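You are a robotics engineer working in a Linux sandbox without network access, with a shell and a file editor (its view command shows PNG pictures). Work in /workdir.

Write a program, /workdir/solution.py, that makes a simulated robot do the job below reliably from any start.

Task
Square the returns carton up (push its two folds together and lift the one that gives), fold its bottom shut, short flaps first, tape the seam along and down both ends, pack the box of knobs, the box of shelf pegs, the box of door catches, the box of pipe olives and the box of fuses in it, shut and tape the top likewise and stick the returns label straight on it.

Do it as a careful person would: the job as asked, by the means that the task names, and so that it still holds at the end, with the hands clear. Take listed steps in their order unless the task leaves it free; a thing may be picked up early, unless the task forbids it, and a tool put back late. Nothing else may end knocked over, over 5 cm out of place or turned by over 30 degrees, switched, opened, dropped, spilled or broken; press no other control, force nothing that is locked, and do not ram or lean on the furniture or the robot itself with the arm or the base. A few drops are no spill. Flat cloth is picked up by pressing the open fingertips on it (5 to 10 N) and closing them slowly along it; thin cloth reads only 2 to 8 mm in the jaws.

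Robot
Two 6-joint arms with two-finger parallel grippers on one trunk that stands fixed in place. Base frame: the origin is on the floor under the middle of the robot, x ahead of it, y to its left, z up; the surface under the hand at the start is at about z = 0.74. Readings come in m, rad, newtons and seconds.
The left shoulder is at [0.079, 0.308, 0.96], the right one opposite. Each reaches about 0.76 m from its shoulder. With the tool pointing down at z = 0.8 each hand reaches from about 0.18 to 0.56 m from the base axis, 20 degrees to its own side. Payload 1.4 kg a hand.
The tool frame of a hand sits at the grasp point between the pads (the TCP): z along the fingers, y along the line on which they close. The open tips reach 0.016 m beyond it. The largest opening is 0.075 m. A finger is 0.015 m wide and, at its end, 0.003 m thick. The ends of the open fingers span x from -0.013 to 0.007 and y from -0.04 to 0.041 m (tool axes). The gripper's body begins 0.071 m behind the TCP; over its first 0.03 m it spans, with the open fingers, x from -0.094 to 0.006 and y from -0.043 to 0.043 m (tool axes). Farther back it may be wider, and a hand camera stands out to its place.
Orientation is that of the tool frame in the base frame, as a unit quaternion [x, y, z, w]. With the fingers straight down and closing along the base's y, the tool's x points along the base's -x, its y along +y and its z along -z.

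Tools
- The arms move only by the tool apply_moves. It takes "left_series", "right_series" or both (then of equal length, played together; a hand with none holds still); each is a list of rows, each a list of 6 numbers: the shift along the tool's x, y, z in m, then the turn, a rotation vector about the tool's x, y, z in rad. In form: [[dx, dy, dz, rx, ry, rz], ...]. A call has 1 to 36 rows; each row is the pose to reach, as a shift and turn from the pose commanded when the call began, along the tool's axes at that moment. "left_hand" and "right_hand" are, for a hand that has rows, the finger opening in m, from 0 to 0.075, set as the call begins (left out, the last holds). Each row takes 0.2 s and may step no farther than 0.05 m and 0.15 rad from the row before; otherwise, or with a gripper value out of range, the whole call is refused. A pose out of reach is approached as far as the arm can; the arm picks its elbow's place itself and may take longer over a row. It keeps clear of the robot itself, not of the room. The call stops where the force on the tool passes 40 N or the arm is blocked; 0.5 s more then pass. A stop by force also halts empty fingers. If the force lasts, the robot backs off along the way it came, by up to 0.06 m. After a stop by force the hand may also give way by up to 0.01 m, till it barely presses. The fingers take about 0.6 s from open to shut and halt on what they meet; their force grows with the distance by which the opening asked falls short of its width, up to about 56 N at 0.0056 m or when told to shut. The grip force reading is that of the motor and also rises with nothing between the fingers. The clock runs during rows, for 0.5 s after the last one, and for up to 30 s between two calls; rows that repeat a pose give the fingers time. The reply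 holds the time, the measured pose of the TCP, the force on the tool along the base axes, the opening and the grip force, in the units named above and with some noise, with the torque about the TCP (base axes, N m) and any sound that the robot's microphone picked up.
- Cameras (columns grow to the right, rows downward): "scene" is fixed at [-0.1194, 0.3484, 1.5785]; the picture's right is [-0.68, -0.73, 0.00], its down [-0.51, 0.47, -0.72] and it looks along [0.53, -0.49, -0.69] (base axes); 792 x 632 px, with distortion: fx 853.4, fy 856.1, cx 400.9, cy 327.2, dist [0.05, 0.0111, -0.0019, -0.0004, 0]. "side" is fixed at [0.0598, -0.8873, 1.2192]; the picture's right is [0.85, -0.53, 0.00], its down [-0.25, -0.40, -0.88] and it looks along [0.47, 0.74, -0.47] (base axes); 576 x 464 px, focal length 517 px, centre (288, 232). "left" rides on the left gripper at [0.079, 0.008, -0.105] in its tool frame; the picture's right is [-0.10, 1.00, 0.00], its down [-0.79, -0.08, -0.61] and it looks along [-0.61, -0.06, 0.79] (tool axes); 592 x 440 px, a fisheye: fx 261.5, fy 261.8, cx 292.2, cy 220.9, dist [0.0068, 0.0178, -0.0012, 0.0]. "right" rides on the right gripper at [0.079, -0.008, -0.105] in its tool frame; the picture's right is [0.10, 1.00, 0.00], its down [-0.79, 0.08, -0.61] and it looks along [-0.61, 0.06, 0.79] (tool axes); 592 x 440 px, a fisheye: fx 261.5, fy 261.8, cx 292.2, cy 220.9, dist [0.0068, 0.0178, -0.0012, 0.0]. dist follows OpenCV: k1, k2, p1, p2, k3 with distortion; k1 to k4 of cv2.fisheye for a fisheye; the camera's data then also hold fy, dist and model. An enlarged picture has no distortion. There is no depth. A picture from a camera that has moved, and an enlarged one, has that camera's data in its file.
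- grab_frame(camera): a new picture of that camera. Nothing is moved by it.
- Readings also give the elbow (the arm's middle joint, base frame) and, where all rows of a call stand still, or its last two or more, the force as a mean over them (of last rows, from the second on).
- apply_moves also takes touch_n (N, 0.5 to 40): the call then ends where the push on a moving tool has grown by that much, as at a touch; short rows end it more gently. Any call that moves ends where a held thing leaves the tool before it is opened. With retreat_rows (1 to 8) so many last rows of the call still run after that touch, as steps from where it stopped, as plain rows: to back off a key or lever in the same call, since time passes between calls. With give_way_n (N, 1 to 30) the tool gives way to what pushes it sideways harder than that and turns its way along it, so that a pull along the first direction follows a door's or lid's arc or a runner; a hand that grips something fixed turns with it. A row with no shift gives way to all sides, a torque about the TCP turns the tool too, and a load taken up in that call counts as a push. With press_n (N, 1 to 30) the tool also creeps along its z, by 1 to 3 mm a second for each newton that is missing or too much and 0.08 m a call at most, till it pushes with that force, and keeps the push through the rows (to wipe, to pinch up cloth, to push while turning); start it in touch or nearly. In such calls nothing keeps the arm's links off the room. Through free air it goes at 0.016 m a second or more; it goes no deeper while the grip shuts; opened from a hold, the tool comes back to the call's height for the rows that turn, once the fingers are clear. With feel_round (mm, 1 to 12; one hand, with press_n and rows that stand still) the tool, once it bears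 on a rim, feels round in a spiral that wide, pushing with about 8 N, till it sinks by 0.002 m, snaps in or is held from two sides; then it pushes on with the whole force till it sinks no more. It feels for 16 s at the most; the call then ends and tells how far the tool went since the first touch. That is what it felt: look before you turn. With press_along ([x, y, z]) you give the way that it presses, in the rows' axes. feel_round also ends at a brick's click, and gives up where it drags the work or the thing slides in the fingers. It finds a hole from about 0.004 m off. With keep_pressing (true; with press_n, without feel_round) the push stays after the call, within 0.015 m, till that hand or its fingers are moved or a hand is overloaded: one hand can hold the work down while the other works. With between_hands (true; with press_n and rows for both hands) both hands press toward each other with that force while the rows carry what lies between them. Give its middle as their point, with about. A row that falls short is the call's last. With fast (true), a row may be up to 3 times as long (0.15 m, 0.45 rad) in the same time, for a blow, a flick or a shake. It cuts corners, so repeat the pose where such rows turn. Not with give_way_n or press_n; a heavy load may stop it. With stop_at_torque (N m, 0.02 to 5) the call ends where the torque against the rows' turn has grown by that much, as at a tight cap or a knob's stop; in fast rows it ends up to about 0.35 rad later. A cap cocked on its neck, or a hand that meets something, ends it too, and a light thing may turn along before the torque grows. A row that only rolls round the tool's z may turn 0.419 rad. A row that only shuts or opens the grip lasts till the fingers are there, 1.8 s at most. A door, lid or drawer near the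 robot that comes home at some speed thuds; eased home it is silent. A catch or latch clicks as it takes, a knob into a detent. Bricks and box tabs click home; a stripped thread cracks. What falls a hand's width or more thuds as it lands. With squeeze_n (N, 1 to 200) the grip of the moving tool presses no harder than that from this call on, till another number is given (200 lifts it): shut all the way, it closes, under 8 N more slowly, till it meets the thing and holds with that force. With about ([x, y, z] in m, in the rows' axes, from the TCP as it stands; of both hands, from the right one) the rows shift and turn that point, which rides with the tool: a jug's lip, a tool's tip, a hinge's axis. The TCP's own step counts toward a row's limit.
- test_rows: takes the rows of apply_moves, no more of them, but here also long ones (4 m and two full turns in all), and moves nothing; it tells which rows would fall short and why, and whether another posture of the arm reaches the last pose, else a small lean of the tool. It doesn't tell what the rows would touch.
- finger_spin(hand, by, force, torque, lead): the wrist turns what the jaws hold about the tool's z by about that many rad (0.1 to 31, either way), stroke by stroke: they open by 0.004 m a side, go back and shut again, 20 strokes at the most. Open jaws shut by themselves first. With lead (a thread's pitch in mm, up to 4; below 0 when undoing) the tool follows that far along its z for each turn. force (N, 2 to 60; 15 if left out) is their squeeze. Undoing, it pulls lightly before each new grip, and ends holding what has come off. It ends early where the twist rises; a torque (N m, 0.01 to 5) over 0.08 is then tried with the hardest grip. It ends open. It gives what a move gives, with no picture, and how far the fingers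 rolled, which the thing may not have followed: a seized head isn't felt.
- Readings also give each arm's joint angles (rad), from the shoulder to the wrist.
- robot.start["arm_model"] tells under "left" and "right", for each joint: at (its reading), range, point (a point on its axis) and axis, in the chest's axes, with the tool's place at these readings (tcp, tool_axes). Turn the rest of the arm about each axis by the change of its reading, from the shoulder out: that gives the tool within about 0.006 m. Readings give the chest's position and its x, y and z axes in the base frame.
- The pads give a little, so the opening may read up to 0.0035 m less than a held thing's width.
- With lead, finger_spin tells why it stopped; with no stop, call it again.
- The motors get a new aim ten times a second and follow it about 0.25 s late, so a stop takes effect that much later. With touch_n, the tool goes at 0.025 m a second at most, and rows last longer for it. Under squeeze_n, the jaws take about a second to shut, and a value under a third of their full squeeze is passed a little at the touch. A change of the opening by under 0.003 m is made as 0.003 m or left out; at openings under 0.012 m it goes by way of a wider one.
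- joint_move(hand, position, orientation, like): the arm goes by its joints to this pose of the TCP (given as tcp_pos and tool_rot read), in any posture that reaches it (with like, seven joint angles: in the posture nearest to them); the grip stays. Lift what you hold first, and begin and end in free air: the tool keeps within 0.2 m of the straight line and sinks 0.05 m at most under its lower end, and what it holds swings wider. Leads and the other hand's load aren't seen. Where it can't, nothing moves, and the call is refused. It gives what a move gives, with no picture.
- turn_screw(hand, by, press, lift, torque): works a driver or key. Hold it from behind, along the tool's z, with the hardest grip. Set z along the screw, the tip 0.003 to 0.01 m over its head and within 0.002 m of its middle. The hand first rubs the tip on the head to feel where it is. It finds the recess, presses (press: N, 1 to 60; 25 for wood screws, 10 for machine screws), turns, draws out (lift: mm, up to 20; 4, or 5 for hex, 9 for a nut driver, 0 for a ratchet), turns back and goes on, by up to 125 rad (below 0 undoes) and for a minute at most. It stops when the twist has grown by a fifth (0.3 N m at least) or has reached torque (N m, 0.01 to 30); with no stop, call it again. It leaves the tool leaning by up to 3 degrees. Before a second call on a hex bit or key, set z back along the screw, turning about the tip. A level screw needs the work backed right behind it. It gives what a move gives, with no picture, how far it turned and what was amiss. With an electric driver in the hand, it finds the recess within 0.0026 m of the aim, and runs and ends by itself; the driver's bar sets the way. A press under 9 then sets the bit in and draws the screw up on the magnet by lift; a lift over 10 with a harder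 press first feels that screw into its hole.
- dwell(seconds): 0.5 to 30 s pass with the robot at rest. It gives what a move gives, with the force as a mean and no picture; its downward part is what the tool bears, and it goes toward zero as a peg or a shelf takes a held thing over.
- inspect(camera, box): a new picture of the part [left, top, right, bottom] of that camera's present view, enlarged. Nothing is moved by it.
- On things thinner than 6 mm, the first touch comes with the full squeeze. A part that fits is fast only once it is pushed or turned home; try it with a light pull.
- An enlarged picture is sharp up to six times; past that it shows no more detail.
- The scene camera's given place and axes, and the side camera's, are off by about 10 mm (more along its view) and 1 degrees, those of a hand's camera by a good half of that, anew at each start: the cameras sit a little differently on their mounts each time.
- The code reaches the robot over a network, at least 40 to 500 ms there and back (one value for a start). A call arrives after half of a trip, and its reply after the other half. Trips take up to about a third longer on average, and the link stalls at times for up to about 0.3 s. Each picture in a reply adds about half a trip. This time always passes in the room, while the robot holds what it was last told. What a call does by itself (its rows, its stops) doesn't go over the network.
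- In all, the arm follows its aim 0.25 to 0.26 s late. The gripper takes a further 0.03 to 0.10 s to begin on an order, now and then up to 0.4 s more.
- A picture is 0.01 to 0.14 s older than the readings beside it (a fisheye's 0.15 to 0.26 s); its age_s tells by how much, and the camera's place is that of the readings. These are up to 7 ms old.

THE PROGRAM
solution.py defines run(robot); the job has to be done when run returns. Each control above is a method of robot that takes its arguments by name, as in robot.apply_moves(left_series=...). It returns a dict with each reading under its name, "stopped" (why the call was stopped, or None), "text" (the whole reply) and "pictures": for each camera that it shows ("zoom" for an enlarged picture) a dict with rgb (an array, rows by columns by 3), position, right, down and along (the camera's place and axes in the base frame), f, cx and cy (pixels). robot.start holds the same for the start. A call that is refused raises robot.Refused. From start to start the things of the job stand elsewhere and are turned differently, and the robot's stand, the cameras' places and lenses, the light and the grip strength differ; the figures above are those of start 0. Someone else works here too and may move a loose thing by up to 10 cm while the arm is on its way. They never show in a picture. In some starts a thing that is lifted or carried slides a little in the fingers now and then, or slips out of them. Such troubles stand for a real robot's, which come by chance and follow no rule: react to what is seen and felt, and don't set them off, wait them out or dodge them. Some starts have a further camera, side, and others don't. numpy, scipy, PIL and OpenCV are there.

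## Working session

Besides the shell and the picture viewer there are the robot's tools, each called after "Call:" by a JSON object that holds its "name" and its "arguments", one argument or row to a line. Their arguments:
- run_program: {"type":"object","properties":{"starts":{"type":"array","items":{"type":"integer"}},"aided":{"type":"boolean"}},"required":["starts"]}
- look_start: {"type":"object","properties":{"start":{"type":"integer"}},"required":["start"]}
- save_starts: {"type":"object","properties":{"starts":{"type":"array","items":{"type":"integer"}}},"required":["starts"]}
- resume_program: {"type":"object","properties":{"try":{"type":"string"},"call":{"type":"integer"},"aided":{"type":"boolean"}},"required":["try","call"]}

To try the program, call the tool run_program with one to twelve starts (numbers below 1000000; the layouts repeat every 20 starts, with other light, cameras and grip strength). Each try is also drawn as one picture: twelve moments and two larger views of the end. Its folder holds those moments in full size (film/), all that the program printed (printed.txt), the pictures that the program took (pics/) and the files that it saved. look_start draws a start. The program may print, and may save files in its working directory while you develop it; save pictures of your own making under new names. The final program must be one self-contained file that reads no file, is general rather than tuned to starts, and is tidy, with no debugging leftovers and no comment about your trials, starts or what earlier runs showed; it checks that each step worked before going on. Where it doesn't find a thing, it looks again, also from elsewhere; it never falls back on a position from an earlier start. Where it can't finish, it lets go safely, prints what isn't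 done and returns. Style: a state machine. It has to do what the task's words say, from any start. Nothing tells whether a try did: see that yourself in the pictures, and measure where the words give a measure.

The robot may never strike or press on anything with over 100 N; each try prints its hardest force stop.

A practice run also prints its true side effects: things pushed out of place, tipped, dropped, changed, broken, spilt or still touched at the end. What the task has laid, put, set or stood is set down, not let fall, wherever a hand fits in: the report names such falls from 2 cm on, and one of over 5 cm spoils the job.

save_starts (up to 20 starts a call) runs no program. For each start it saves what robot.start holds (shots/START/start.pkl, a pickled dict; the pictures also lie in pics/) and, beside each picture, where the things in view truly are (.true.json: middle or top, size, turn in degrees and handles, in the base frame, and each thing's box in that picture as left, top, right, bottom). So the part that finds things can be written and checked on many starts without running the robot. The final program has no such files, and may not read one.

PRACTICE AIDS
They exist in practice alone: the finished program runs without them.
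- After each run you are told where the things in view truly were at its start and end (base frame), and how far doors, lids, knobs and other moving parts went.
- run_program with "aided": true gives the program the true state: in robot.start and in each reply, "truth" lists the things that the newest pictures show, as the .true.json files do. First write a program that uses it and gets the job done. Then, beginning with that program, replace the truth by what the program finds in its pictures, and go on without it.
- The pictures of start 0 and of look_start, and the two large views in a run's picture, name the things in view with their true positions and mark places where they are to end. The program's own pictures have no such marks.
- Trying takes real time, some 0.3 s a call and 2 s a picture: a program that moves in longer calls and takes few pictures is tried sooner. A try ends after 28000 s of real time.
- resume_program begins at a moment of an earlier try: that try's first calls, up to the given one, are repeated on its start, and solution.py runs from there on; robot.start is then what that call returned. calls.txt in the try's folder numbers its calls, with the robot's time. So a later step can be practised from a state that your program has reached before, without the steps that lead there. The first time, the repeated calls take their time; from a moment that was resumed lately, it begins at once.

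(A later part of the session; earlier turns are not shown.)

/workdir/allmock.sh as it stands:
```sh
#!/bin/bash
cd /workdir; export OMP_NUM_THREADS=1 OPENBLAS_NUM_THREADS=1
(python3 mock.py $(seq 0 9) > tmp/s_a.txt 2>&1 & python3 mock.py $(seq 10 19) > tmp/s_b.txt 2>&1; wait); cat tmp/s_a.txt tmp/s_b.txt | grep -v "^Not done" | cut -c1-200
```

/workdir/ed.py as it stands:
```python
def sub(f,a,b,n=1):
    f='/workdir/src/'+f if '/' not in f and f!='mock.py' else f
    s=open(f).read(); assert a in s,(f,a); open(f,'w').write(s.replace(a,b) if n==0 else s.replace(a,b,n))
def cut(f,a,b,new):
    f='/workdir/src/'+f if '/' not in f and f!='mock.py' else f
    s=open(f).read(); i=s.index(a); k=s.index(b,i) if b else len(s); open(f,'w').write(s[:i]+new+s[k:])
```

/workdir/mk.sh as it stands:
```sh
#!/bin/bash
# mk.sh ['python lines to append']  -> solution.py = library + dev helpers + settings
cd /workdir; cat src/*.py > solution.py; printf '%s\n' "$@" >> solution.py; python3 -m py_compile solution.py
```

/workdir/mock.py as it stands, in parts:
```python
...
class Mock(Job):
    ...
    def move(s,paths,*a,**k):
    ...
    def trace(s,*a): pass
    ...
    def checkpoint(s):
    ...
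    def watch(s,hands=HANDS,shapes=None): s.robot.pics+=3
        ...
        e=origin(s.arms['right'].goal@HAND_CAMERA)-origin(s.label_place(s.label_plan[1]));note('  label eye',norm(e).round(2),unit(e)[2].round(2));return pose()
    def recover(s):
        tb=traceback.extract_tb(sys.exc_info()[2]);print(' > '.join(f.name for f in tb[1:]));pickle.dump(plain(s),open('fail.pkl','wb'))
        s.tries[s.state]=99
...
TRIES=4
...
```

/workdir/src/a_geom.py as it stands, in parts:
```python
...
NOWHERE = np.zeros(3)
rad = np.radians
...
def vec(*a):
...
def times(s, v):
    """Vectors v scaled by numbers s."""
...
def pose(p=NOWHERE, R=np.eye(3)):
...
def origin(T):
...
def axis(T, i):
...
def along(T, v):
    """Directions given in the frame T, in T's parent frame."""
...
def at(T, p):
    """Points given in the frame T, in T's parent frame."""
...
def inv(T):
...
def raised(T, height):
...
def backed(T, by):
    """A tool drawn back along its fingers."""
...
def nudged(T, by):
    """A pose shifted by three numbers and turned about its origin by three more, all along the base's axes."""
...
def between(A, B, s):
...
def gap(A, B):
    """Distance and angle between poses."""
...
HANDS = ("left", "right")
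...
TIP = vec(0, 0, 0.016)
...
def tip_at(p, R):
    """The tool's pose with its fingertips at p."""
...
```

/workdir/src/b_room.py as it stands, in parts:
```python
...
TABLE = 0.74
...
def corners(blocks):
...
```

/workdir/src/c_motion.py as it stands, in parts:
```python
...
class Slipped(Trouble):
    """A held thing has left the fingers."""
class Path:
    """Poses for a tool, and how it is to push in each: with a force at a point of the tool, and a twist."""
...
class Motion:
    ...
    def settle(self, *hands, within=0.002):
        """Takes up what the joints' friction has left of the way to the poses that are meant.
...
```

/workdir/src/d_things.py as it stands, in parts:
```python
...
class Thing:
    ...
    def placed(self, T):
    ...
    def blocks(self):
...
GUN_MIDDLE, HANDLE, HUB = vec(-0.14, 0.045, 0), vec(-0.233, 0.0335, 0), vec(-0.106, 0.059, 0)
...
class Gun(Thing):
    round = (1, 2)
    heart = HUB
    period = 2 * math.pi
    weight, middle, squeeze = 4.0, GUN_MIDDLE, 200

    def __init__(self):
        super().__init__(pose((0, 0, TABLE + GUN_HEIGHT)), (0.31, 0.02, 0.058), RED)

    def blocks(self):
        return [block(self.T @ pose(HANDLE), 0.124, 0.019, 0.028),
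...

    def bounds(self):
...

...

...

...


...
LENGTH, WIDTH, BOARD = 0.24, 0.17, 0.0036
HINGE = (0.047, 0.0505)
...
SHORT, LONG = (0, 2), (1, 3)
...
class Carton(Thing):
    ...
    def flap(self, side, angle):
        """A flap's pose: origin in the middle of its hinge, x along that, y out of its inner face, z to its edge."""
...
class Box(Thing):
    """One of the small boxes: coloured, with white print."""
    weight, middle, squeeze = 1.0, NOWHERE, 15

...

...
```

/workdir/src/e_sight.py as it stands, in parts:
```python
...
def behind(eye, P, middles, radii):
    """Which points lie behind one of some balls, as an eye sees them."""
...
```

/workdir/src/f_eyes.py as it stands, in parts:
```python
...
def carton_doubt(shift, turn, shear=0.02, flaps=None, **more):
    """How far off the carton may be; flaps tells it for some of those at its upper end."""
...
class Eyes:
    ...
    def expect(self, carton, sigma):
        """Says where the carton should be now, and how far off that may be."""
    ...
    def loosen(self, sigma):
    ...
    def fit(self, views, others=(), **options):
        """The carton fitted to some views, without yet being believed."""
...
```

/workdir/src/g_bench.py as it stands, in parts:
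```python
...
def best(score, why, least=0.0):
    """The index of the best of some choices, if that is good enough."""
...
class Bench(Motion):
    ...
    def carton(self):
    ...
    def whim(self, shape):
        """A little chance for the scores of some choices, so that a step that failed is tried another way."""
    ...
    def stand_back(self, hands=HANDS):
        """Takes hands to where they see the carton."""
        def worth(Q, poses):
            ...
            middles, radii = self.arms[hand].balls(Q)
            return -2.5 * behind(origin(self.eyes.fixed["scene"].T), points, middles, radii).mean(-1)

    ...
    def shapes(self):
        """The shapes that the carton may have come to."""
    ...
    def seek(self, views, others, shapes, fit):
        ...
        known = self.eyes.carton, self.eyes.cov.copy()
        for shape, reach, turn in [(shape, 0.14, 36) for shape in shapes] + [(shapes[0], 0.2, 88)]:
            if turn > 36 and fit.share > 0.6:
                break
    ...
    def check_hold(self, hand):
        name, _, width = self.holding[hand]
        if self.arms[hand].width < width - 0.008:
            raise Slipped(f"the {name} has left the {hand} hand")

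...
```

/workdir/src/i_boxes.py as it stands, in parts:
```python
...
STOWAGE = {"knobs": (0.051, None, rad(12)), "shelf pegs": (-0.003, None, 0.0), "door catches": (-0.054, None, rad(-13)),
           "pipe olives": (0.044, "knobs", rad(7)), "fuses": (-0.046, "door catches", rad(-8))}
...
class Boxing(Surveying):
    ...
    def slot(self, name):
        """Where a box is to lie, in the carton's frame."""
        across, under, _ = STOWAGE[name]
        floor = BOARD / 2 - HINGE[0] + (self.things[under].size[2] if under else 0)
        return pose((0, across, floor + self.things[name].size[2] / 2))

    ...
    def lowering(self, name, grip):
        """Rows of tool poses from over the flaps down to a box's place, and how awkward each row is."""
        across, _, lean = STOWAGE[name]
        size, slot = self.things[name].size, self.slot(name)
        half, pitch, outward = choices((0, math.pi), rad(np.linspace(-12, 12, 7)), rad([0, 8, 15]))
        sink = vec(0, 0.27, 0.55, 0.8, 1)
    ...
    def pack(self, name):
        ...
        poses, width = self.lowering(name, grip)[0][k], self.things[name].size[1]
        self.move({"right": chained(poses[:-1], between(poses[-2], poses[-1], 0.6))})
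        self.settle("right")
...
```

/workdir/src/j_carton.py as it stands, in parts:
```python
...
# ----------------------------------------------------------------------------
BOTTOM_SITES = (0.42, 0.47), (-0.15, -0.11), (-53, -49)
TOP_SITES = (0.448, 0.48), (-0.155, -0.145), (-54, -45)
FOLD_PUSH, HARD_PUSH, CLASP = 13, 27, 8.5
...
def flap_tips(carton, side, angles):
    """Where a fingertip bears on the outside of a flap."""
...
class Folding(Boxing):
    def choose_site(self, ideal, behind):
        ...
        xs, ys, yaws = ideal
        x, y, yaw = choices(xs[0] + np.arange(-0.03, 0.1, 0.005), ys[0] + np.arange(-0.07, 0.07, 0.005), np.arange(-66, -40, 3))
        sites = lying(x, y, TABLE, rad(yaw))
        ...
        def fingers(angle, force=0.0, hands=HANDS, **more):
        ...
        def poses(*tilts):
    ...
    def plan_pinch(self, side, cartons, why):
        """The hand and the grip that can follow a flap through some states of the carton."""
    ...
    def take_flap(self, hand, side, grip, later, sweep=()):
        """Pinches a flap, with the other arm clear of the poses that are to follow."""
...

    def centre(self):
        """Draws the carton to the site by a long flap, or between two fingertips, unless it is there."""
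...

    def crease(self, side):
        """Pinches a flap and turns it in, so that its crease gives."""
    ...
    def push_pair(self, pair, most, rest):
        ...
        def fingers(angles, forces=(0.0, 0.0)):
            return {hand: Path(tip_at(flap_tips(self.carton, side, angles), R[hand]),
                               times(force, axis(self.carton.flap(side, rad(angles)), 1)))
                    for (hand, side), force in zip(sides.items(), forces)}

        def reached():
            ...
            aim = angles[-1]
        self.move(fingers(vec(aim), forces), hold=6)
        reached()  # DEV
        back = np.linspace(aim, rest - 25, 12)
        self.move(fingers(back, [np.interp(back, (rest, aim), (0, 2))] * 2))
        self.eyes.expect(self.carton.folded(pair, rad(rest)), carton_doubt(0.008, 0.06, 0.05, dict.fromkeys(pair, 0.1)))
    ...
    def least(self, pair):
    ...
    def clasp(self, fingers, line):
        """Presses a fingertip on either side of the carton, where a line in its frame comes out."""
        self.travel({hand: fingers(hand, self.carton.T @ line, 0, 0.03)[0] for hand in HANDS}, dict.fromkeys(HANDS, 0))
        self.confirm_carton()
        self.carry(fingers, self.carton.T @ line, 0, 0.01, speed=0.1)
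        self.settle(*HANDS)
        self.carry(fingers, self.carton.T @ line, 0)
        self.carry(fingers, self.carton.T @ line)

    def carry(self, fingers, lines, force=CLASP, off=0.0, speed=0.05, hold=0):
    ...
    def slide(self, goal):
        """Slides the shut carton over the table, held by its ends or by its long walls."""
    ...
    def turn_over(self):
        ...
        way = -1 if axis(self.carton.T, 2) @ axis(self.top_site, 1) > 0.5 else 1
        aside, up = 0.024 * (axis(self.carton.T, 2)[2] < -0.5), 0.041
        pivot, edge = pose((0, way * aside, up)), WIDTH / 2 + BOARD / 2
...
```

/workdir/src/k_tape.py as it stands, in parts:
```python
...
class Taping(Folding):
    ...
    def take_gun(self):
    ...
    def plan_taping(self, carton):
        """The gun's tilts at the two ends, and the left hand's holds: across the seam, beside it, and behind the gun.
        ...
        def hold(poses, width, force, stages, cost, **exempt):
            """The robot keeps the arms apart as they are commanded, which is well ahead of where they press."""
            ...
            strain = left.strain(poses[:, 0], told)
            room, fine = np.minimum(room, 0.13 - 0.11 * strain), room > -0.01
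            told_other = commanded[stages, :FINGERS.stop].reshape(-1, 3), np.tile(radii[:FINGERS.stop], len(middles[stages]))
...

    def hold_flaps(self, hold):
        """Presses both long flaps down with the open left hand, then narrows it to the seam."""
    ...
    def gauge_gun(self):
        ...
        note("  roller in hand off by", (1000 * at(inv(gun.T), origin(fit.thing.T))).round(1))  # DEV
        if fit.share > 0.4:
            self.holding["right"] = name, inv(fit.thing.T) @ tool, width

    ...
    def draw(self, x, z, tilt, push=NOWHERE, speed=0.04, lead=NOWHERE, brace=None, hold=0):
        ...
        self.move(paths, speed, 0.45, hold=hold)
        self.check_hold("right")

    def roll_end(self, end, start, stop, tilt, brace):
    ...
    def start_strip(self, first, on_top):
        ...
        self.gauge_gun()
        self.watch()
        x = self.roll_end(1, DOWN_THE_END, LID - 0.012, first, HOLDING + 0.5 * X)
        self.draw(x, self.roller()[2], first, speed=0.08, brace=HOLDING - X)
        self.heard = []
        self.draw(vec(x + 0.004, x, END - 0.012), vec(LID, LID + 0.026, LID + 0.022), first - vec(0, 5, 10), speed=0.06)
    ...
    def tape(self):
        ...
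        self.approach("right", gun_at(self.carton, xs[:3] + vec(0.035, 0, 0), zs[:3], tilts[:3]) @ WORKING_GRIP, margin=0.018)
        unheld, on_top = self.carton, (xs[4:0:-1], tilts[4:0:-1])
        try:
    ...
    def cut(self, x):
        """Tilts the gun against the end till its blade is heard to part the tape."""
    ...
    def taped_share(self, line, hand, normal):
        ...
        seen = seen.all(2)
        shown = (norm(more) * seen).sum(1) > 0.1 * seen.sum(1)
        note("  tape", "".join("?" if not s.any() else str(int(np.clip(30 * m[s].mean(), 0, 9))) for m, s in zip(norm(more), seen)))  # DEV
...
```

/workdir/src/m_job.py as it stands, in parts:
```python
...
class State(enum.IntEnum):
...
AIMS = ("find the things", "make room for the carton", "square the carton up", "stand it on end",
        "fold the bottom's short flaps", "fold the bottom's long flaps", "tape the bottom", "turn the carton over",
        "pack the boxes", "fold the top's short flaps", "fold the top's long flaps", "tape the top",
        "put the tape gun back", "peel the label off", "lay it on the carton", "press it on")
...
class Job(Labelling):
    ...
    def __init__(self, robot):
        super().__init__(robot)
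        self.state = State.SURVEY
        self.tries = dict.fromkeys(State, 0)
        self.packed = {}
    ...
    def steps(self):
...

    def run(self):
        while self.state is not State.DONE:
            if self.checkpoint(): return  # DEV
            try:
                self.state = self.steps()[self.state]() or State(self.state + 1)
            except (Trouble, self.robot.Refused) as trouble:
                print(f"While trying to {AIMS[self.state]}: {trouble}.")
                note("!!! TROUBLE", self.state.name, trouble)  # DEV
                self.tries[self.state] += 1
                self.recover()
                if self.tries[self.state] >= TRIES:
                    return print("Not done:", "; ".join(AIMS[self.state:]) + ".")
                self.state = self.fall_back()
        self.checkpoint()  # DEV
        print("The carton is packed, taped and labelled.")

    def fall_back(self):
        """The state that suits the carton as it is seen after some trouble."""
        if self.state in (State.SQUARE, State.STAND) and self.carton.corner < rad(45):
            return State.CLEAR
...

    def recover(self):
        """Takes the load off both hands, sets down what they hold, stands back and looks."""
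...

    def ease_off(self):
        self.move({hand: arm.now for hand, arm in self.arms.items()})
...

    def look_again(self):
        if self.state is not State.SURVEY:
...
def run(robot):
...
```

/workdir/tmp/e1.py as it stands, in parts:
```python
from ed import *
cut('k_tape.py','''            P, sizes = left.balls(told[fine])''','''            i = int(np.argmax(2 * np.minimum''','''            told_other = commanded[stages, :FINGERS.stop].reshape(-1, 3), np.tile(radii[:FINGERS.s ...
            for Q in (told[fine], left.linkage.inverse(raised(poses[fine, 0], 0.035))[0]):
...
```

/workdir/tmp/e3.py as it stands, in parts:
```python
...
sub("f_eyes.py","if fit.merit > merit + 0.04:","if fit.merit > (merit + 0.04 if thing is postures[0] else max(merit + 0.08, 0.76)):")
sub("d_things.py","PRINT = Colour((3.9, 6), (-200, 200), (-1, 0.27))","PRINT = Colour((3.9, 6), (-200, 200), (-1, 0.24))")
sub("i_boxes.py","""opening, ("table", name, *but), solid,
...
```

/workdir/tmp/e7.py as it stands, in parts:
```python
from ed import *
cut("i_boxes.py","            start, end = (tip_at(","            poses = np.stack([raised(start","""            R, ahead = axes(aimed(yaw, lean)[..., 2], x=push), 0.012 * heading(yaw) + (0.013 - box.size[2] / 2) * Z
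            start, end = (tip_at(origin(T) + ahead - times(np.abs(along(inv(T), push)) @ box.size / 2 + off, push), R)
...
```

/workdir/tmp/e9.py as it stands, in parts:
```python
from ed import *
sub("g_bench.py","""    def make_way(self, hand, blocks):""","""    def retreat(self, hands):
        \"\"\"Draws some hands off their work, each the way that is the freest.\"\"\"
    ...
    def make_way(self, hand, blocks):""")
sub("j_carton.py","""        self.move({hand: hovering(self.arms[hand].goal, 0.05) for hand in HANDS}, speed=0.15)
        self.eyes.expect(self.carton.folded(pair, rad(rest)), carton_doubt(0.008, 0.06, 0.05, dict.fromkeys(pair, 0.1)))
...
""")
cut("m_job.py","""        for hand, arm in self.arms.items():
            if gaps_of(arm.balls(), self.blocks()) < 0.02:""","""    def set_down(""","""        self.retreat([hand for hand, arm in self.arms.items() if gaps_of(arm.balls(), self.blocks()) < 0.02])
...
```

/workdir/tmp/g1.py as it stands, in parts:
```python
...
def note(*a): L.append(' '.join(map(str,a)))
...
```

```bash
cd /workdir && cat src/z_dev.py | head -90; cat rv.py | head -60; grep -n "^def search" -A40 src/*.py | cut -d- -f3- | head -60
```

```text
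# ---- development only -------------------------------------------------------
np.set_printoptions(suppress=True, linewidth=200)
def dev_start():
    m = re.search(r"start(\d+)", os.getcwd()); return int(m.group(1)) if m else -1
def plain(o):
    if isinstance(o, enum.Enum): return ("@enum", o.name)
    if isinstance(o, dict): return ("@dict", [(plain(k), plain(v)) for k, v in o.items()])
    if isinstance(o, (list, tuple)): return ("@list" if isinstance(o, list) else "@tuple", [plain(v) for v in o])
    if globals().get(type(o).__name__) is type(o) and type(o).__name__ != "Rotation":
        return ("@obj", type(o).__name__, {k: plain(v) for k, v in o.__dict__.items() if k not in ("robot", "motion", "tone", "rgb", "views_seen", "reply", "last", "truth") and not (k == "arms" and isinstance(o, Eyes))})
    return o
def unplain(o):
    if not isinstance(o, tuple): return o
    if o[0] == "@enum": return State[o[1].replace("LABEL", "PEEL")]
    if o[0] == "@dict": return {unplain(k): unplain(v) for k, v in o[1]}
    if o[0] == "@obj":
        x = object.__new__(globals()[o[1]]); x.__dict__.update({k: unplain(v) for k, v in o[2].items()}); return x
    return (list if o[0] == "@list" else tuple)(unplain(v) for v in o[1])
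def dev_truth(self):
    T = getattr(self.eyes, "truth", {})
    c = T.get("returns carton")
    if not c: return ""
    return f" TRUE {c['centre']} yaw {c['yaw']} tilt {c['tilt']} " + " ".join("".join(w[0] for w in n.split()[2:]) + f"={t['now']:.0f}" for n, t in T.items() if "now" in t and "carton" in n and abs(t["now"]) > 3)
def show(self, label, views, fit):
    if fit is None: return note(f"  see {label}: nothing")
    t = fit.thing
    s = f"  see {label} [{self.calls()}] {'+'.join(v.camera[:2] for v in views)} share {fit.share:.2f} m {fit.merit:.2f} n {fit.count} " + "/".join(f"{(m > 0.3).mean():.2f}" if len(m) else "-" for m in fit.met)
    if isinstance(t, Carton):
        s += f" p {origin(t.T).round(3)} wall {origin(t.wall(3)).round(3)} yaw {deg(yaw_of(axis(t.T, 0))):.1f} up {axis(t.T, 2)[2]:.2f} corner {deg(t.corner):.0f} flaps {[round(deg(t.flaps[1, k])) for k in range(4)]}" + ("" if label in ("learn", "flat") else dev_truth(self))
    else:
        s += f" p {at(t.T, GUN_MIDDLE if isinstance(t, Gun) else NOWHERE).round(3)} yaw {deg(yaw_of(axis(t.T, 0))):.1f}"
        for n, k in getattr(self.eyes, "truth", {}).items():
            if n.split()[-1] in label.split() and "carton" not in n: s += f" TRUE {k.get('centre')} {k.get('yaw')} {k.get('tilt')}"
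    note(s)
    os.makedirs("see", exist_ok=True)
    name = f"see/{self.calls():04d}_{len(os.listdir('see')):03d}_{label.split(' shown')[0].replace(' ', '_')}"
    shown = [v for v in views if True][-4:] if len(views) != len(fit.cameras) else views
    ims = []
    for v in views[:16]:
        match = [T for T in fit.cameras if gap(T, v.T)[0] < 0.06 and gap(T, v.T)[1] < 0.25]
        if not match: continue
        T0, v.T = v.T, min(match, key=lambda T: gap(T, v.T)[0] + gap(T, v.T)[1])
        im = v.rgb.copy(); O = Outline(v, t, self.screens("carton") if isinstance(t, Carton) else (), spacing=6)
        for p, k in zip(O.uv, O.met()): cv2.circle(im, tuple((p * 16).astype(int)), 18, (0, 255, 0) if k > 0.3 else (255, 0, 255), -1, cv2.LINE_AA, 4)
        v.T = T0
        ims.append(cv2.resize(im, (528, 420), interpolation=cv2.INTER_AREA))
    if ims: cv2.imwrite(name + ".jpg", np.hstack(ims[:4])[:, :, ::-1])
    if len(views) <= 4:
        with open(name + ".pkl", "wb") as f:
            pickle.dump({"job": plain(self), "views": plain(views), "fit": plain(t), "images": [cv2.imencode(".jpg", v.rgb, [cv2.IMWRITE_JPEG_QUALITY, 97, cv2.IMWRITE_JPEG_SAMPLING_FACTOR, cv2.IMWRITE_JPEG_SAMPLING_FACTOR_444])[1] for v in views]}, f)
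def checkpoint(self):
    t = getattr(self, "reply", self.robot.start)["time_s"]
    note(f"=== {self.state.name} call {self.calls()} t={t:.1f} real {time.time() - T_REAL:.0f}")
    with open(f"cp_{self.calls():04d}_{self.state.name}.pkl", "wb") as f: pickle.dump({"t": t, "call": self.calls(), "job": plain(self)}, f)
    return self.state.name in STOP
def dump(self, views):
    with open("survey.pkl", "wb") as f:
        pickle.dump({"job": plain(self), "views": plain(views), "images": [cv2.imencode(".jpg", v.rgb, [cv2.IMWRITE_JPEG_QUALITY, 97, cv2.IMWRITE_JPEG_SAMPLING_FACTOR, cv2.IMWRITE_JPEG_SAMPLING_FACTOR_444])[1] for v in views]}, f)
    if DUMP_ONLY: raise SystemExit
Job.show, Job.checkpoint, Job.dump = show, checkpoint, dump
T_REAL = time.time()
def revive(data, robot):
    job = unplain(data); job.robot = robot; job.eyes.motion, job.eyes.arms = job, job.arms
    return job
def run(robot):
    import traceback
    robot.no_side = dev_start() // 20 % 2 == 1 and NO_SIDE
    job = None
    if robot.start["time_s"] > 0:
        found = []
        for f in glob.glob(f"/workdir/runs/{RESUME}*_start{dev_start()}/cp_*.pkl"):
            call = int(os.path.basename(f).split("_")[1])
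            try: t = [float(l.split()[1]) for l in open(os.path.dirname(f) + "/calls.txt") if l.split()[0] == str(call)]
            except OSError: continue
            if t and abs(t[0] - robot.start["time_s"]) < 2.5: found.append(f)
        f = max(found); d = pickle.load(open(f, "rb"))
        job = revive(d["job"], robot); job.base = d["call"]; job.tries = dict.fromkeys(State, 0); note("resumed", f)
    else: job = Job(robot)
    try: (EXPERIMENT or Job.run)(job)
    except SystemExit: pass
    except Exception: note("!!! CRASH", traceback.format_exc()); raise
STOP, NO_SIDE, EXPERIMENT, RESUME, DUMP_ONLY = (), True, None, "", False
"""review helpers: from rv import *; job,views,fit=see('051',5,'0036')"""
import sys,os,glob,pickle
sys.path.insert(0,'/workdir')
exec(''.join(open(f).read() for f in sorted(glob.glob('/workdir/src/*.py'))))
def note(*a): print(*a)
class R0:
    Refused=Exception
def rundir(run,start): return glob.glob(f'/workdir/runs/{run}*_start{start}')[0]
def see(run,start,call,k=0):
    f=sorted(glob.glob(f'{rundir(run,start)}/see/{int(call):04d}_*.pkl'))[k]
    d=pickle.load(open(f,'rb'));job=revive(d['job'],R0());views=unplain(d['views'])
    for v,im in zip(views,d['images']):
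        v.rgb=cv2.imdecode(im,1);v.tone=np.log(cv2.GaussianBlur(v.rgb.astype(np.float32),(0,0),0.7)+8)@TONES
        R=pickle.load(open('/workdir/tmp/tones.pkl','rb'))
        v.tone-=v.cast if hasattr(v,'cast') else (R[start,v.camera]['kraft']-KRAFT_TONE)*(0,1,1) if (start,v.camera) in R else 0
    return job,views,unplain(d['fit'])
def cp(run,start,call): return revive(pickle.load(open(glob.glob(f'{rundir(run,start)}/cp_{int(call):04d}_*')[0],'rb'))['job'],R0())
def tile(ims,cols,w=520,out='/workdir/tmp/a.png'):
    ims=[cv2.resize(i,(w,int(w*ims[0].shape[0]/ims[0].shape[1])),interpolation=cv2.INTER_AREA if i.shape[1]>w else cv2.INTER_CUBIC) for i in ims]
    ims+=[0*ims[0]]*(-len(ims)%cols)
    cv2.imwrite(out,np.vstack([np.hstack(ims[i:i+cols]) for i in range(0,len(ims),cols)])[:,:,::-1])
def mark(im,uv,c=(0,255,0),s=1,o=(0,0),r=2):
    for p in np.reshape(uv,(-1,2)): cv2.circle(im,tuple((((p-o+0.5)*s-0.5)*16).astype(int).tolist()),int(16*r),c,-1,cv2.LINE_AA,4)
def pic(run,start,call):
    d=rundir(run,start);calls=[int(l.split()[0]) for l in open(d+'/calls.txt') if 'grab_frame' in l or 'inspect' in l]
    fs=sorted(glob.glob(d+'/pics/*.png'),key=lambda f:int(os.path.basename(f).split('_')[0]))[-len(calls):]
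    return cv2.imread(fs[calls.index(call)])[:,:,::-1].copy()
src/e_sight.py:242:def search(views, thing, reach, turns, count=5):
    """The likeliest few places for a thing within some reach of where it is, turned about the vertical."""
    line = np.arange(-reach, reach + 1e-6, 0.01)
    shifts = np.hstack([*choices(line, line), np.zeros((len(line) ** 2, 1))])
    score = np.zeros((len(turns), len(shifts)))
    for view in views:
        ridges = view.ridges(int(np.clip(0.008 * view.f[0] / norm(origin(view.T) - origin(thing.T)), 3, 12)))
        screen, view.screen = view.screen, NO_BALLS
        for k, turn in enumerate(turns):
            outline = Outline(view, thing.placed(nudged(thing.T, vec(0, 0, 0, 0, 0, turn))), spacing=24)
            uv = view.project(outline.P + shifts[:, None])
            way = np.round(yaw_of(outline.normal) * 8 / math.pi).astype(int) % 8
            u, v = np.moveaxis(np.clip(uv, 0, view.size - 1).astype(int), -1, 0)
            score[k] += (ridges[way, v, u] * view.inside(uv)).sum(1)
        view.screen = screen
    cube = score.reshape(len(turns), len(line), len(line))
    peaks = np.flatnonzero(cube == ndimage.maximum_filter(cube, 3))
    best = zip(*np.unravel_index(peaks[np.argsort(-score.flat[peaks])[:count]], score.shape))
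    return [thing.placed(nudged(thing.T, np.append(shifts[i], (0, 0, turns[k])))) for k, i in best]
```

```bash
cd /workdir && cat > tmp/ed1.py <<'EOF'
from ed import *
# 1. taping place
cut('j_carton.py','    def centre(self):','    def crease(self, side):','''    def set_at(self, site):
        """The carton as it would stand at a place on the table."""
        return self.carton.placed(raised(site, origin(self.carton.T)[2] - TABLE))

    def draw_to(self, goal):
        """Draws the carton to where it is to stand: by a long flap or, if it is shut, between two fingertips."""
        def on_way(share):
            return self.carton.placed(between(self.carton.T, goal.T, share))

        if self.least(LONG) > 70:
            return self.slide(goal)
        plans = [(*self.plan_pinch(side, [self.carton, on_way(0.5), goal], "centre"), side) for side in LONG]
        _, hand, grip, side = plans[best(np.array([plan[0] for plan in plans]), "draw the carton into place")]
        self.take_flap(hand, side, grip, goal.flap(side, self.carton.flaps[1, side]) @ grip, goal.blocks())
        way = np.array([on_way(share).flap(side, self.carton.flaps[1, side]) @ grip for share in np.linspace(0, 1, 6)])
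        self.move({hand: way}, speed=0.06, turn=0.4, hold=1)
        self.move({hand: backed(way[-1], 0.045)}, speed=0.06, grip={hand: 0.05})
        self.eyes.expect(on_way(1), carton_doubt(0.01, 0.06, 0.04, {side: 0.1}))
        self.watch()

    def centre(self):
        """Draws the carton to the site, unless it is there."""
        def overhang(carton):
            return self.table[0][0] - corners(carton.blocks()[::3])[:, 0].min()

        for _ in range(3):
            goal = self.set_at(self.site)
            distance, angle = gap(self.carton.T, goal.T)
            if (max(distance, 0.15 * angle) < (0.016 if self.tries[self.state] else 0.028)
                    and overhang(self.carton) < max(0.035, overhang(goal) + 0.01)):
                return
            self.draw_to(goal)

''')
sub('k_tape.py','''    def hold_flaps(self, hold):''','''    def set_for_taping(self):
        """Where the arms have little room for taping the carton, draws it to a place at the site where they have more."""
        self.watch()
        for _ in range(2):
            room = self.plan_taping(self.carton)[0]
            if room > (0.01, 0.005)[self.tries[self.state] % 2] and gap(self.carton.T, self.set_at(self.site).T)[0] < 0.05:
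                return
            goals = [self.set_at(nudged(self.site, vec(x, -0.004, 0, 0, 0, rad(turn))))
                     for x, turn in ((0.004, 1), (0.014, 4), (-0.01, -1), (0.025, 6))]
            rooms = np.array([self.plan_taping(goal)[0] for goal in goals]) - 0.001 * np.arange(len(goals))
            if rooms.max() < min(room + 0.003, 0.01):
                return
            self.draw_to(goals[np.argmax(rooms)])

    def hold_flaps(self, hold):''')
sub('k_tape.py','''            self.watch()
            if self.tries[self.state] % 2 == 0 or self.plan_taping(self.carton)[0] < 0.002:
                self.centre()
            self.take_gun()''','''            self.set_for_taping()
            self.take_gun()''')
# 2. strain
sub('k_tape.py','0.13 - 0.11 * strain','0.1 - 0.095 * strain')
sub('j_carton.py','''            return {hand: Path(tip_at(flap_tips(self.carton, side, angles), R[hand]),
                               times(force, axis(self.carton.flap(side, rad(angles)), 1)))
                    for (hand, side), force in zip(sides.items(), forces)}''','''            return {hand: Path(tip_at(flap_tips(self.carton, side, row), R[hand]),
                               times(force, axis(self.carton.flap(side, rad(row)), 1)))
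                    for (hand, side), row, force in zip(sides.items(), angles * np.ones((2, 1)), forces)}''')
sub('j_carton.py','''        self.move(fingers(vec(aim), forces), hold=6)
        reached()  # DEV
        back = np.linspace(aim, rest - 25, 12)
        self.move(fingers(back, [np.interp(back, (rest, aim), (0, 2))] * 2))''','''        back = np.linspace(np.minimum(aim, angle + 8), rest - 25, 12).T
        self.move(fingers(back[:, :1], forces), hold=6)
        reached()  # DEV
        self.move(fingers(back, np.interp(back, (rest, most), (0, 2))))''')
# 3. gun sliding
sub('d_things.py','weight, middle, squeeze = 4.0, GUN_MIDDLE, 200','weight, middle, squeeze, play = 4.0, GUN_MIDDLE, 200, 0.0025')
sub('d_things.py','weight, middle, squeeze = 1.0, NOWHERE, 15','weight, middle, squeeze, play = 1.0, NOWHERE, 15, 0.008')
sub('g_bench.py','''        if self.arms[hand].width < width - 0.008:
            raise Slipped(f"the {name} has left the {hand} hand")''','''        if self.arms[hand].width < width - self.things[name].play:
            raise Slipped(f"the {name} has slipped in the {hand} hand")''')
sub('k_tape.py','''        unheld, on_top = self.carton''','''        self.check_hold("right")
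        unheld, on_top = self.carton''')
sub('k_tape.py','''        if fit.share > 0.4:
            self.holding''','''        if fit.share < 0.25:
            raise Slipped("the gun has slipped in the hand")
        if fit.share > 0.4:
            self.holding''')
# 4. clasp
sub('j_carton.py','''        """Presses a fingertip on either side of the carton, where a line in its frame comes out."""''','''        """Presses a fingertip on either side of the carton, where a line in its frame comes out.
        If one of them slides off its spot under the load, it is set on again with a lead."""''')
sub('j_carton.py','''        self.carry(fingers, self.carton.T @ line, 0, 0.01, speed=0.1)
        self.settle(*HANDS)
        self.carry(fingers, self.carton.T @ line, 0)
        self.carry(fingers, self.carton.T @ line)
''','''        line = self.carton.T @ line
        self.carry(fingers, line, 0, 0.01, speed=0.1)
        self.settle(*HANDS)
        for last in (False, False, True):
            self.carry(fingers, line, 0)
            self.carry(fingers, line)
            misses = [along(line, (0, 1, 1) * along(inv(line), at(arm.now, TIP) - at(arm.goal, TIP))) for arm in self.arms.values()]
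            note("  clasp misses", (1000 * np.array(misses)).round(1).tolist())  # DEV
            if last or np.max(np.abs(misses) * (0.6, 0.6, 1)) < 0.004:
                return
            self.carry(fingers, line, 0, 0.008, speed=0.08)
            for arm, miss in zip(self.arms.values(), misses):
                arm.trim = arm.trim - arm.linkage.step(arm.meant, np.append(np.clip(miss, -0.008, 0.008), NOWHERE))
            self.carry(fingers, line, 0, 0.006)
''')
sub('j_carton.py','< -0.5), 0.041','< -0.5), 0.04')
sub('g_bench.py','''        for shape, reach, turn in [(shape, 0.14, 36) for shape in shapes] + [(shapes[0], 0.2, 88)]:
            if turn > 36 and fit.share > 0.6:''','''        for shape, reach, turn in [(shape, *how) for how in ((0.14, 36), (0.2, 88)) for shape in shapes]:
            if turn > 36 and fit.share > 0.65:''')
sub('g_bench.py','''            return -2.5 * behind(origin(self.eyes.fixed["scene"].T), points, middles, radii).mean(-1)''','''            return 300 * self.whim(len(Q)) - 2.5 * behind(origin(self.eyes.fixed["scene"].T), points, middles, radii).mean(-1)''')
cut('m_job.py','    def run(self):','    def fall_back(self):','''    def run(self):
        troubled = False
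        while self.state is not State.DONE:
            if self.checkpoint(): return  # DEV
            try:
                self.state = self.fall_back() if troubled else self.steps()[self.state]() or State(self.state + 1)
                troubled = False
            except self.mishaps as trouble:
                print(f"While trying to {AIMS[self.state]}: {trouble}.")
                note("!!! TROUBLE", self.state.name, trouble, *([] if isinstance(trouble, Trouble) else [__import__("traceback").format_exc()]))  # DEV
                self.tries[self.state] += 1
                self.back_off()
                if self.tries[self.state] >= TRIES:
                    return print("Not done:", "; ".join(AIMS[self.state:]) + ".")
                troubled = True
        self.checkpoint()  # DEV
        print("The carton is packed, taped and labelled.")

''')
sub('m_job.py','''        """The state that suits the carton as it is seen after some trouble."""
''','''        """Looks at the carton after some trouble, and gives the state that suits it."""
        if self.state is not State.SURVEY:
            self.eyes.loosen(carton_doubt(0.008, 0.06, 0.04, dict.fromkeys(range(4), 0.1)))
            self.stand_back()
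            self.watch()
''')
cut('m_job.py','    def recover(self):','    def ease_off(self):','''    def back_off(self):
        """Takes the load off both hands and sets down what they hold."""
        for step in (self.ease_off, self.set_down):
            try:
                step()
            except self.mishaps as trouble:
                note("!!! in recovery", step.__name__, trouble)  # DEV
                print(f"While backing off: {trouble}.")

''')
cut('m_job.py','    def look_again(self):','def run(robot):','''
''')
sub('m_job.py','''        self.state = State.SURVEY
''','''        self.mishaps = Trouble, robot.Refused, ValueError, LookupError
        self.state = State.SURVEY
''')
# 5. packing
sub('i_boxes.py','''        """Where a box is to lie, in the carton's frame."""
        across, under, _ = STOWAGE[name]
        floor = BOARD / 2 - HINGE[0] + (self.things[under].size[2] if under else 0)
        return pose((0, across, floor + self.things[name].size[2] / 2))''','''        """Where a box is to lie, in the carton's frame, with room for a finger between it and its neighbour."""
        (across, under, _), size = STOWAGE[name], self.things[name].size
        beside = [origin(T)[1] - (self.things[other].size[1] + size[1]) / 2 - 0.009
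                  for other, T in self.packed.items() if not under and STOWAGE[other][0] > across]
        floor = BOARD / 2 - HINGE[0] + (self.things[under].size[2] if under else 0)
        return pose((0, max(min([across, *beside]), across - 0.005), floor + size[2] / 2))''')
sub('i_boxes.py','''        across, _, lean = STOWAGE[name]
        size, slot = self.things[name].size, self.slot(name)''','''        size, slot = self.things[name].size, self.slot(name)
        across, lean = origin(slot)[1], STOWAGE[name][2]''')
sub('i_boxes.py','between(poses[-2], poses[-1], 0.6)','between(poses[-2], poses[-1], 0.35)')
# 6.
sub('k_tape.py','> 0.1 * seen.sum(1)','> 0.06 * seen.sum(1)')
sub('../mock.py','def recover(s):','def back_off(s):')
EOF
./py tmp/ed1.py && tail -22 src/m_job.py && grep -n "look_again\|recover" src/*.py *.py exp/*.py 2>/dev/null | head
```

```text
Traceback (most recent call last):
  File "/workdir/tmp/ed1.py", line 169, in <module>
    sub('../mock.py','def recover(s):','def back_off(s):')
    ~~~^^^^^^^^^^^^^^^^^^^^^^^^^^^^^^^^^^^^^^^^^^^^^^^^^^^
  File "/workdir/ed.py", line 3, in sub
    s=open(f).read(); assert a in s,(f,a); open(f,'w').write(s.replace(a,b) if n==0 else s.replace(a,b,n))
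      ~~~~^^^
FileNotFoundError: [Errno 2] No such file or directory: '../mock.py'
```

```bash
cd /workdir && sed -i 's/def recover(s):/def back_off(s):/' mock.py && tail -12 src/m_job.py && cat > tmp/agg.py <<'EOF'
import re,glob,collections,numpy as np
D=collections.defaultdict(list)
for f in glob.glob('/workdir/tmp/mock/*/trace.txt'):
    st=''
    for l in open(f):
        if l.startswith('==='): st=l.split()[1]
        m=re.match(r'\s*plan (.*): (-?[\d.]+)',l)
        if m and 'gun' not in m[1] and 'reach' not in m[1]: D[st,m[1]].append(float(m[2]))
        m=re.match(r'\s*packing (.*?) (-?[\d.]+) \(.*float64\((-?[\d.e-]+)\)',l)
        if m and float(m[2])>0: D[st,'pack '+m[1]].append(float(m[3]))
        if '!!!' in l: print(f.split('/')[-2],st,l.strip()[:150])
for k,v in D.items(): print('%-13s %-34s n=%3d'%(*k,len(v)),(1000*np.percentile(v,[0,10,50])).round(1))
EOF
time SEED=1 ./allmock.sh; ./py tmp/agg.py
```

```text
            if arm.width > 0.012:
                self.holding[hand] = name, grip, arm.width
                self.put(hand, self.things[name].T, min(OPEN, width + 0.028))
            else:
                del self.holding[hand]
                arm.let_go()
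                self.things[name] = self.things[name].placed(level(arm.now @ inv(grip), origin(self.things[name].T)[2]))
                self.find(name)


def run(robot):
    Job(robot).run()
0 The carton is packed, taped and labelled.
1 The carton is packed, taped and labelled.
2 The carton is packed, taped and labelled.
3 The carton is packed, taped and labelled.
4 The carton is packed, taped and labelled.
5 The carton is packed, taped and labelled.
6 The carton is packed, taped and labelled.
7 The carton is packed, taped and labelled.
8 The carton is packed, taped and labelled.
9 The carton is packed, taped and labelled.
   mem 382
10 The carton is packed, taped and labelled.
11 The carton is packed, taped and labelled.
12 The carton is packed, taped and labelled.
13 The carton is packed, taped and labelled.
14 The carton is packed, taped and labelled.
15 The carton is packed, taped and labelled.
16 The carton is packed, taped and labelled.
17 The carton is packed, taped and labelled.
18 The carton is packed, taped and labelled.
19 The carton is packed, taped and labelled.
   mem 397
18 BOTTOM_TAPE !!! REACH right -0.04 draw_to 2486
18 BOTTOM_TAPE !!! limit right [-0.2   1.08  0.48  1.57 -1.03  0.45]
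18 BOTTOM_TAPE !!! REACH right -0.04 travel 701
SQUARE        square the carton                  n= 20 [ 3.2 16.4 20.1]
STAND         stand the carton up                n= 20 [12.3 16.7 24.7]
BOTTOM_SHORT  fold a flap                        n= 40 [13.4 17.8 18.8]
BOTTOM_SHORT  push two flaps in                  n= 20 [ 7.3  9.2 10. ]
BOTTOM_LONG   fold a flap                        n= 40 [15.2 15.2 15.4]
BOTTOM_LONG   push two flaps in                  n= 20 [27.2 27.2 27.7]
BOTTOM_TAPE   draw the carton into place         n=  8 [14.9 15.6 15.9]
BOTTOM_TAPE   tape the carton where it stands    n= 20 [11.7 11.8 15.4]
TURN          turn the carton over               n= 20 [ 5.2 11.9 12.4]
PACK          pack knobs                         n= 20 [1.6 1.7 1.9]
PACK          pack shelf pegs                    n= 20 [-3.9 -3.8 -3.4]
PACK          pack door catches                  n= 20 [2.8 4.  4.3]
PACK          pack pipe olives                   n= 20 [3.9 3.9 5.7]
PACK          pack fuses                         n= 20 [3.  3.9 6.1]
TOP_SHORT     fold a flap                        n= 40 [18.8 18.8 19.3]
TOP_SHORT     push two flaps in                  n= 20 [10.9 10.9 12.9]
TOP_LONG      fold a flap                        n= 40 [ 4.4  6.5 11. ]
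TOP_LONG      push two flaps in                  n= 20 [27.6 27.8 27.8]
TOP_TAPE      tape the carton where it stands    n= 20 [10.2 13.6 17.5]
PEEL          carry the label                    n= 20 [ 95.7 101.8 105.8]
PEEL          press the label on                 n= 20 [19. 19. 19.]
TOP_TAPE      draw the carton into place         n=  3 [16.6 16.6 16.6]
real	3m49.900s
user	7m29.111s
sys	0m4.610s
```

```bash
cd /workdir && cat > tmp/ed2.py <<'EOF'
from ed import *
sub('j_carton.py','BOTTOM_SITES = (0.42, 0.47), (-0.15, -0.11), (-53, -49)','BOTTOM_SITES = (0.425, 0.47), (-0.15, -0.11), (-50, -48)')
sub('j_carton.py','TOP_SITES = (0.448, 0.48), (-0.155, -0.145), (-54, -45)','TOP_SITES = (0.46, 0.48), (-0.155, -0.145), (-52, -46)')
sub('j_carton.py','np.arange(-66, -40, 3)','np.arange(-66, -40, 2)')
EOF
./py tmp/ed2.py; time SEED=1 ./allmock.sh | grep -v "is packed"; ./py tmp/agg.py; grep -h "^site" tmp/mock/*/trace.txt | sort | uniq -c
```

```text
   mem 502
   mem 502
SQUARE        square the carton                  n= 20 [ 3.2 16.4 20.1]
STAND         stand the carton up                n= 20 [12.3 16.7 24.4]
BOTTOM_SHORT  fold a flap                        n= 40 [13.4 13.8 18.8]
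BOTTOM_SHORT  push two flaps in                  n= 20 [ 2.6  7.2 12.7]
BOTTOM_LONG   fold a flap                        n= 40 [15.2 15.2 15.4]
BOTTOM_LONG   push two flaps in                  n= 20 [27.5 27.5 27.8]
BOTTOM_TAPE   tape the carton where it stands    n= 20 [15.  18.3 21.5]
TURN          turn the carton over               n= 20 [ 5.2 11.6 12.1]
PACK          pack knobs                         n= 20 [2.  2.1 2.2]
PACK          pack shelf pegs                    n= 20 [-3.1 -3.  -2.6]
PACK          pack door catches                  n= 20 [2.8 4.9 5.2]
PACK          pack pipe olives                   n= 20 [3.9 4.4 5.7]
PACK          pack fuses                         n= 20 [3.  4.2 6.2]
TOP_SHORT     fold a flap                        n= 40 [18.8 18.8 19.3]
TOP_SHORT     push two flaps in                  n= 20 [ 7.8  9.4 11.3]
TOP_LONG      fold a flap                        n= 40 [ 5.7  6.5 11.1]
TOP_LONG      push two flaps in                  n= 20 [27.4 27.4 27.8]
TOP_TAPE      tape the carton where it stands    n= 20 [ 8.1  9.6 19.9]
PEEL          carry the label                    n= 20 [ 95.7 101.7 106. ]
PEEL          press the label on                 n= 20 [19. 19. 19.]
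BOTTOM_TAPE   draw the carton into place         n=  1 [14.9 14.9 14.9]
      9 site [ 0.39 -0.15  0.74] -57.0 0.001
      1 site [ 0.39 -0.15  0.74] -60.0 0.005
      4 site [ 0.39 -0.15  0.74] -63.0 0.011
      1 site [ 0.4  -0.14  0.74] -60.0 0.019
      1 site [ 0.415 -0.15   0.74 ] -50.0 0.01
      1 site [ 0.415 -0.165  0.74 ] -48.0 0.024
     13 site [ 0.425 -0.15   0.74 ] -50.0 0.0
      1 site [ 0.425 -0.15   0.74 ] -50.0 0.004
      1 site [ 0.43 -0.13  0.74] -54.0 0.044
      2 site [ 0.435 -0.14   0.74 ] -50.0 0.012
      1 site [ 0.44  -0.135  0.74 ] -50.0 0.018
      2 site [ 0.44 -0.12  0.74] -60.0 0.063
      1 site [ 0.45 -0.11  0.74] -54.0 0.067
     19 site [ 0.46  -0.155  0.74 ] -52.0 0.0
      1 site [ 0.475 -0.11   0.74 ] -48.0 0.05
      1 site [ 0.475 -0.15   0.74 ] -48.0 0.018
      1 site [ 0.49 -0.09  0.74] -48.0 0.101
real	3m51.528s
user	7m0.090s
sys	0m30.061s
```

```bash
cd /workdir && cp -r src bak/src_064 && ./mk.sh "TRIES=4"
```

```text
(no output)
```

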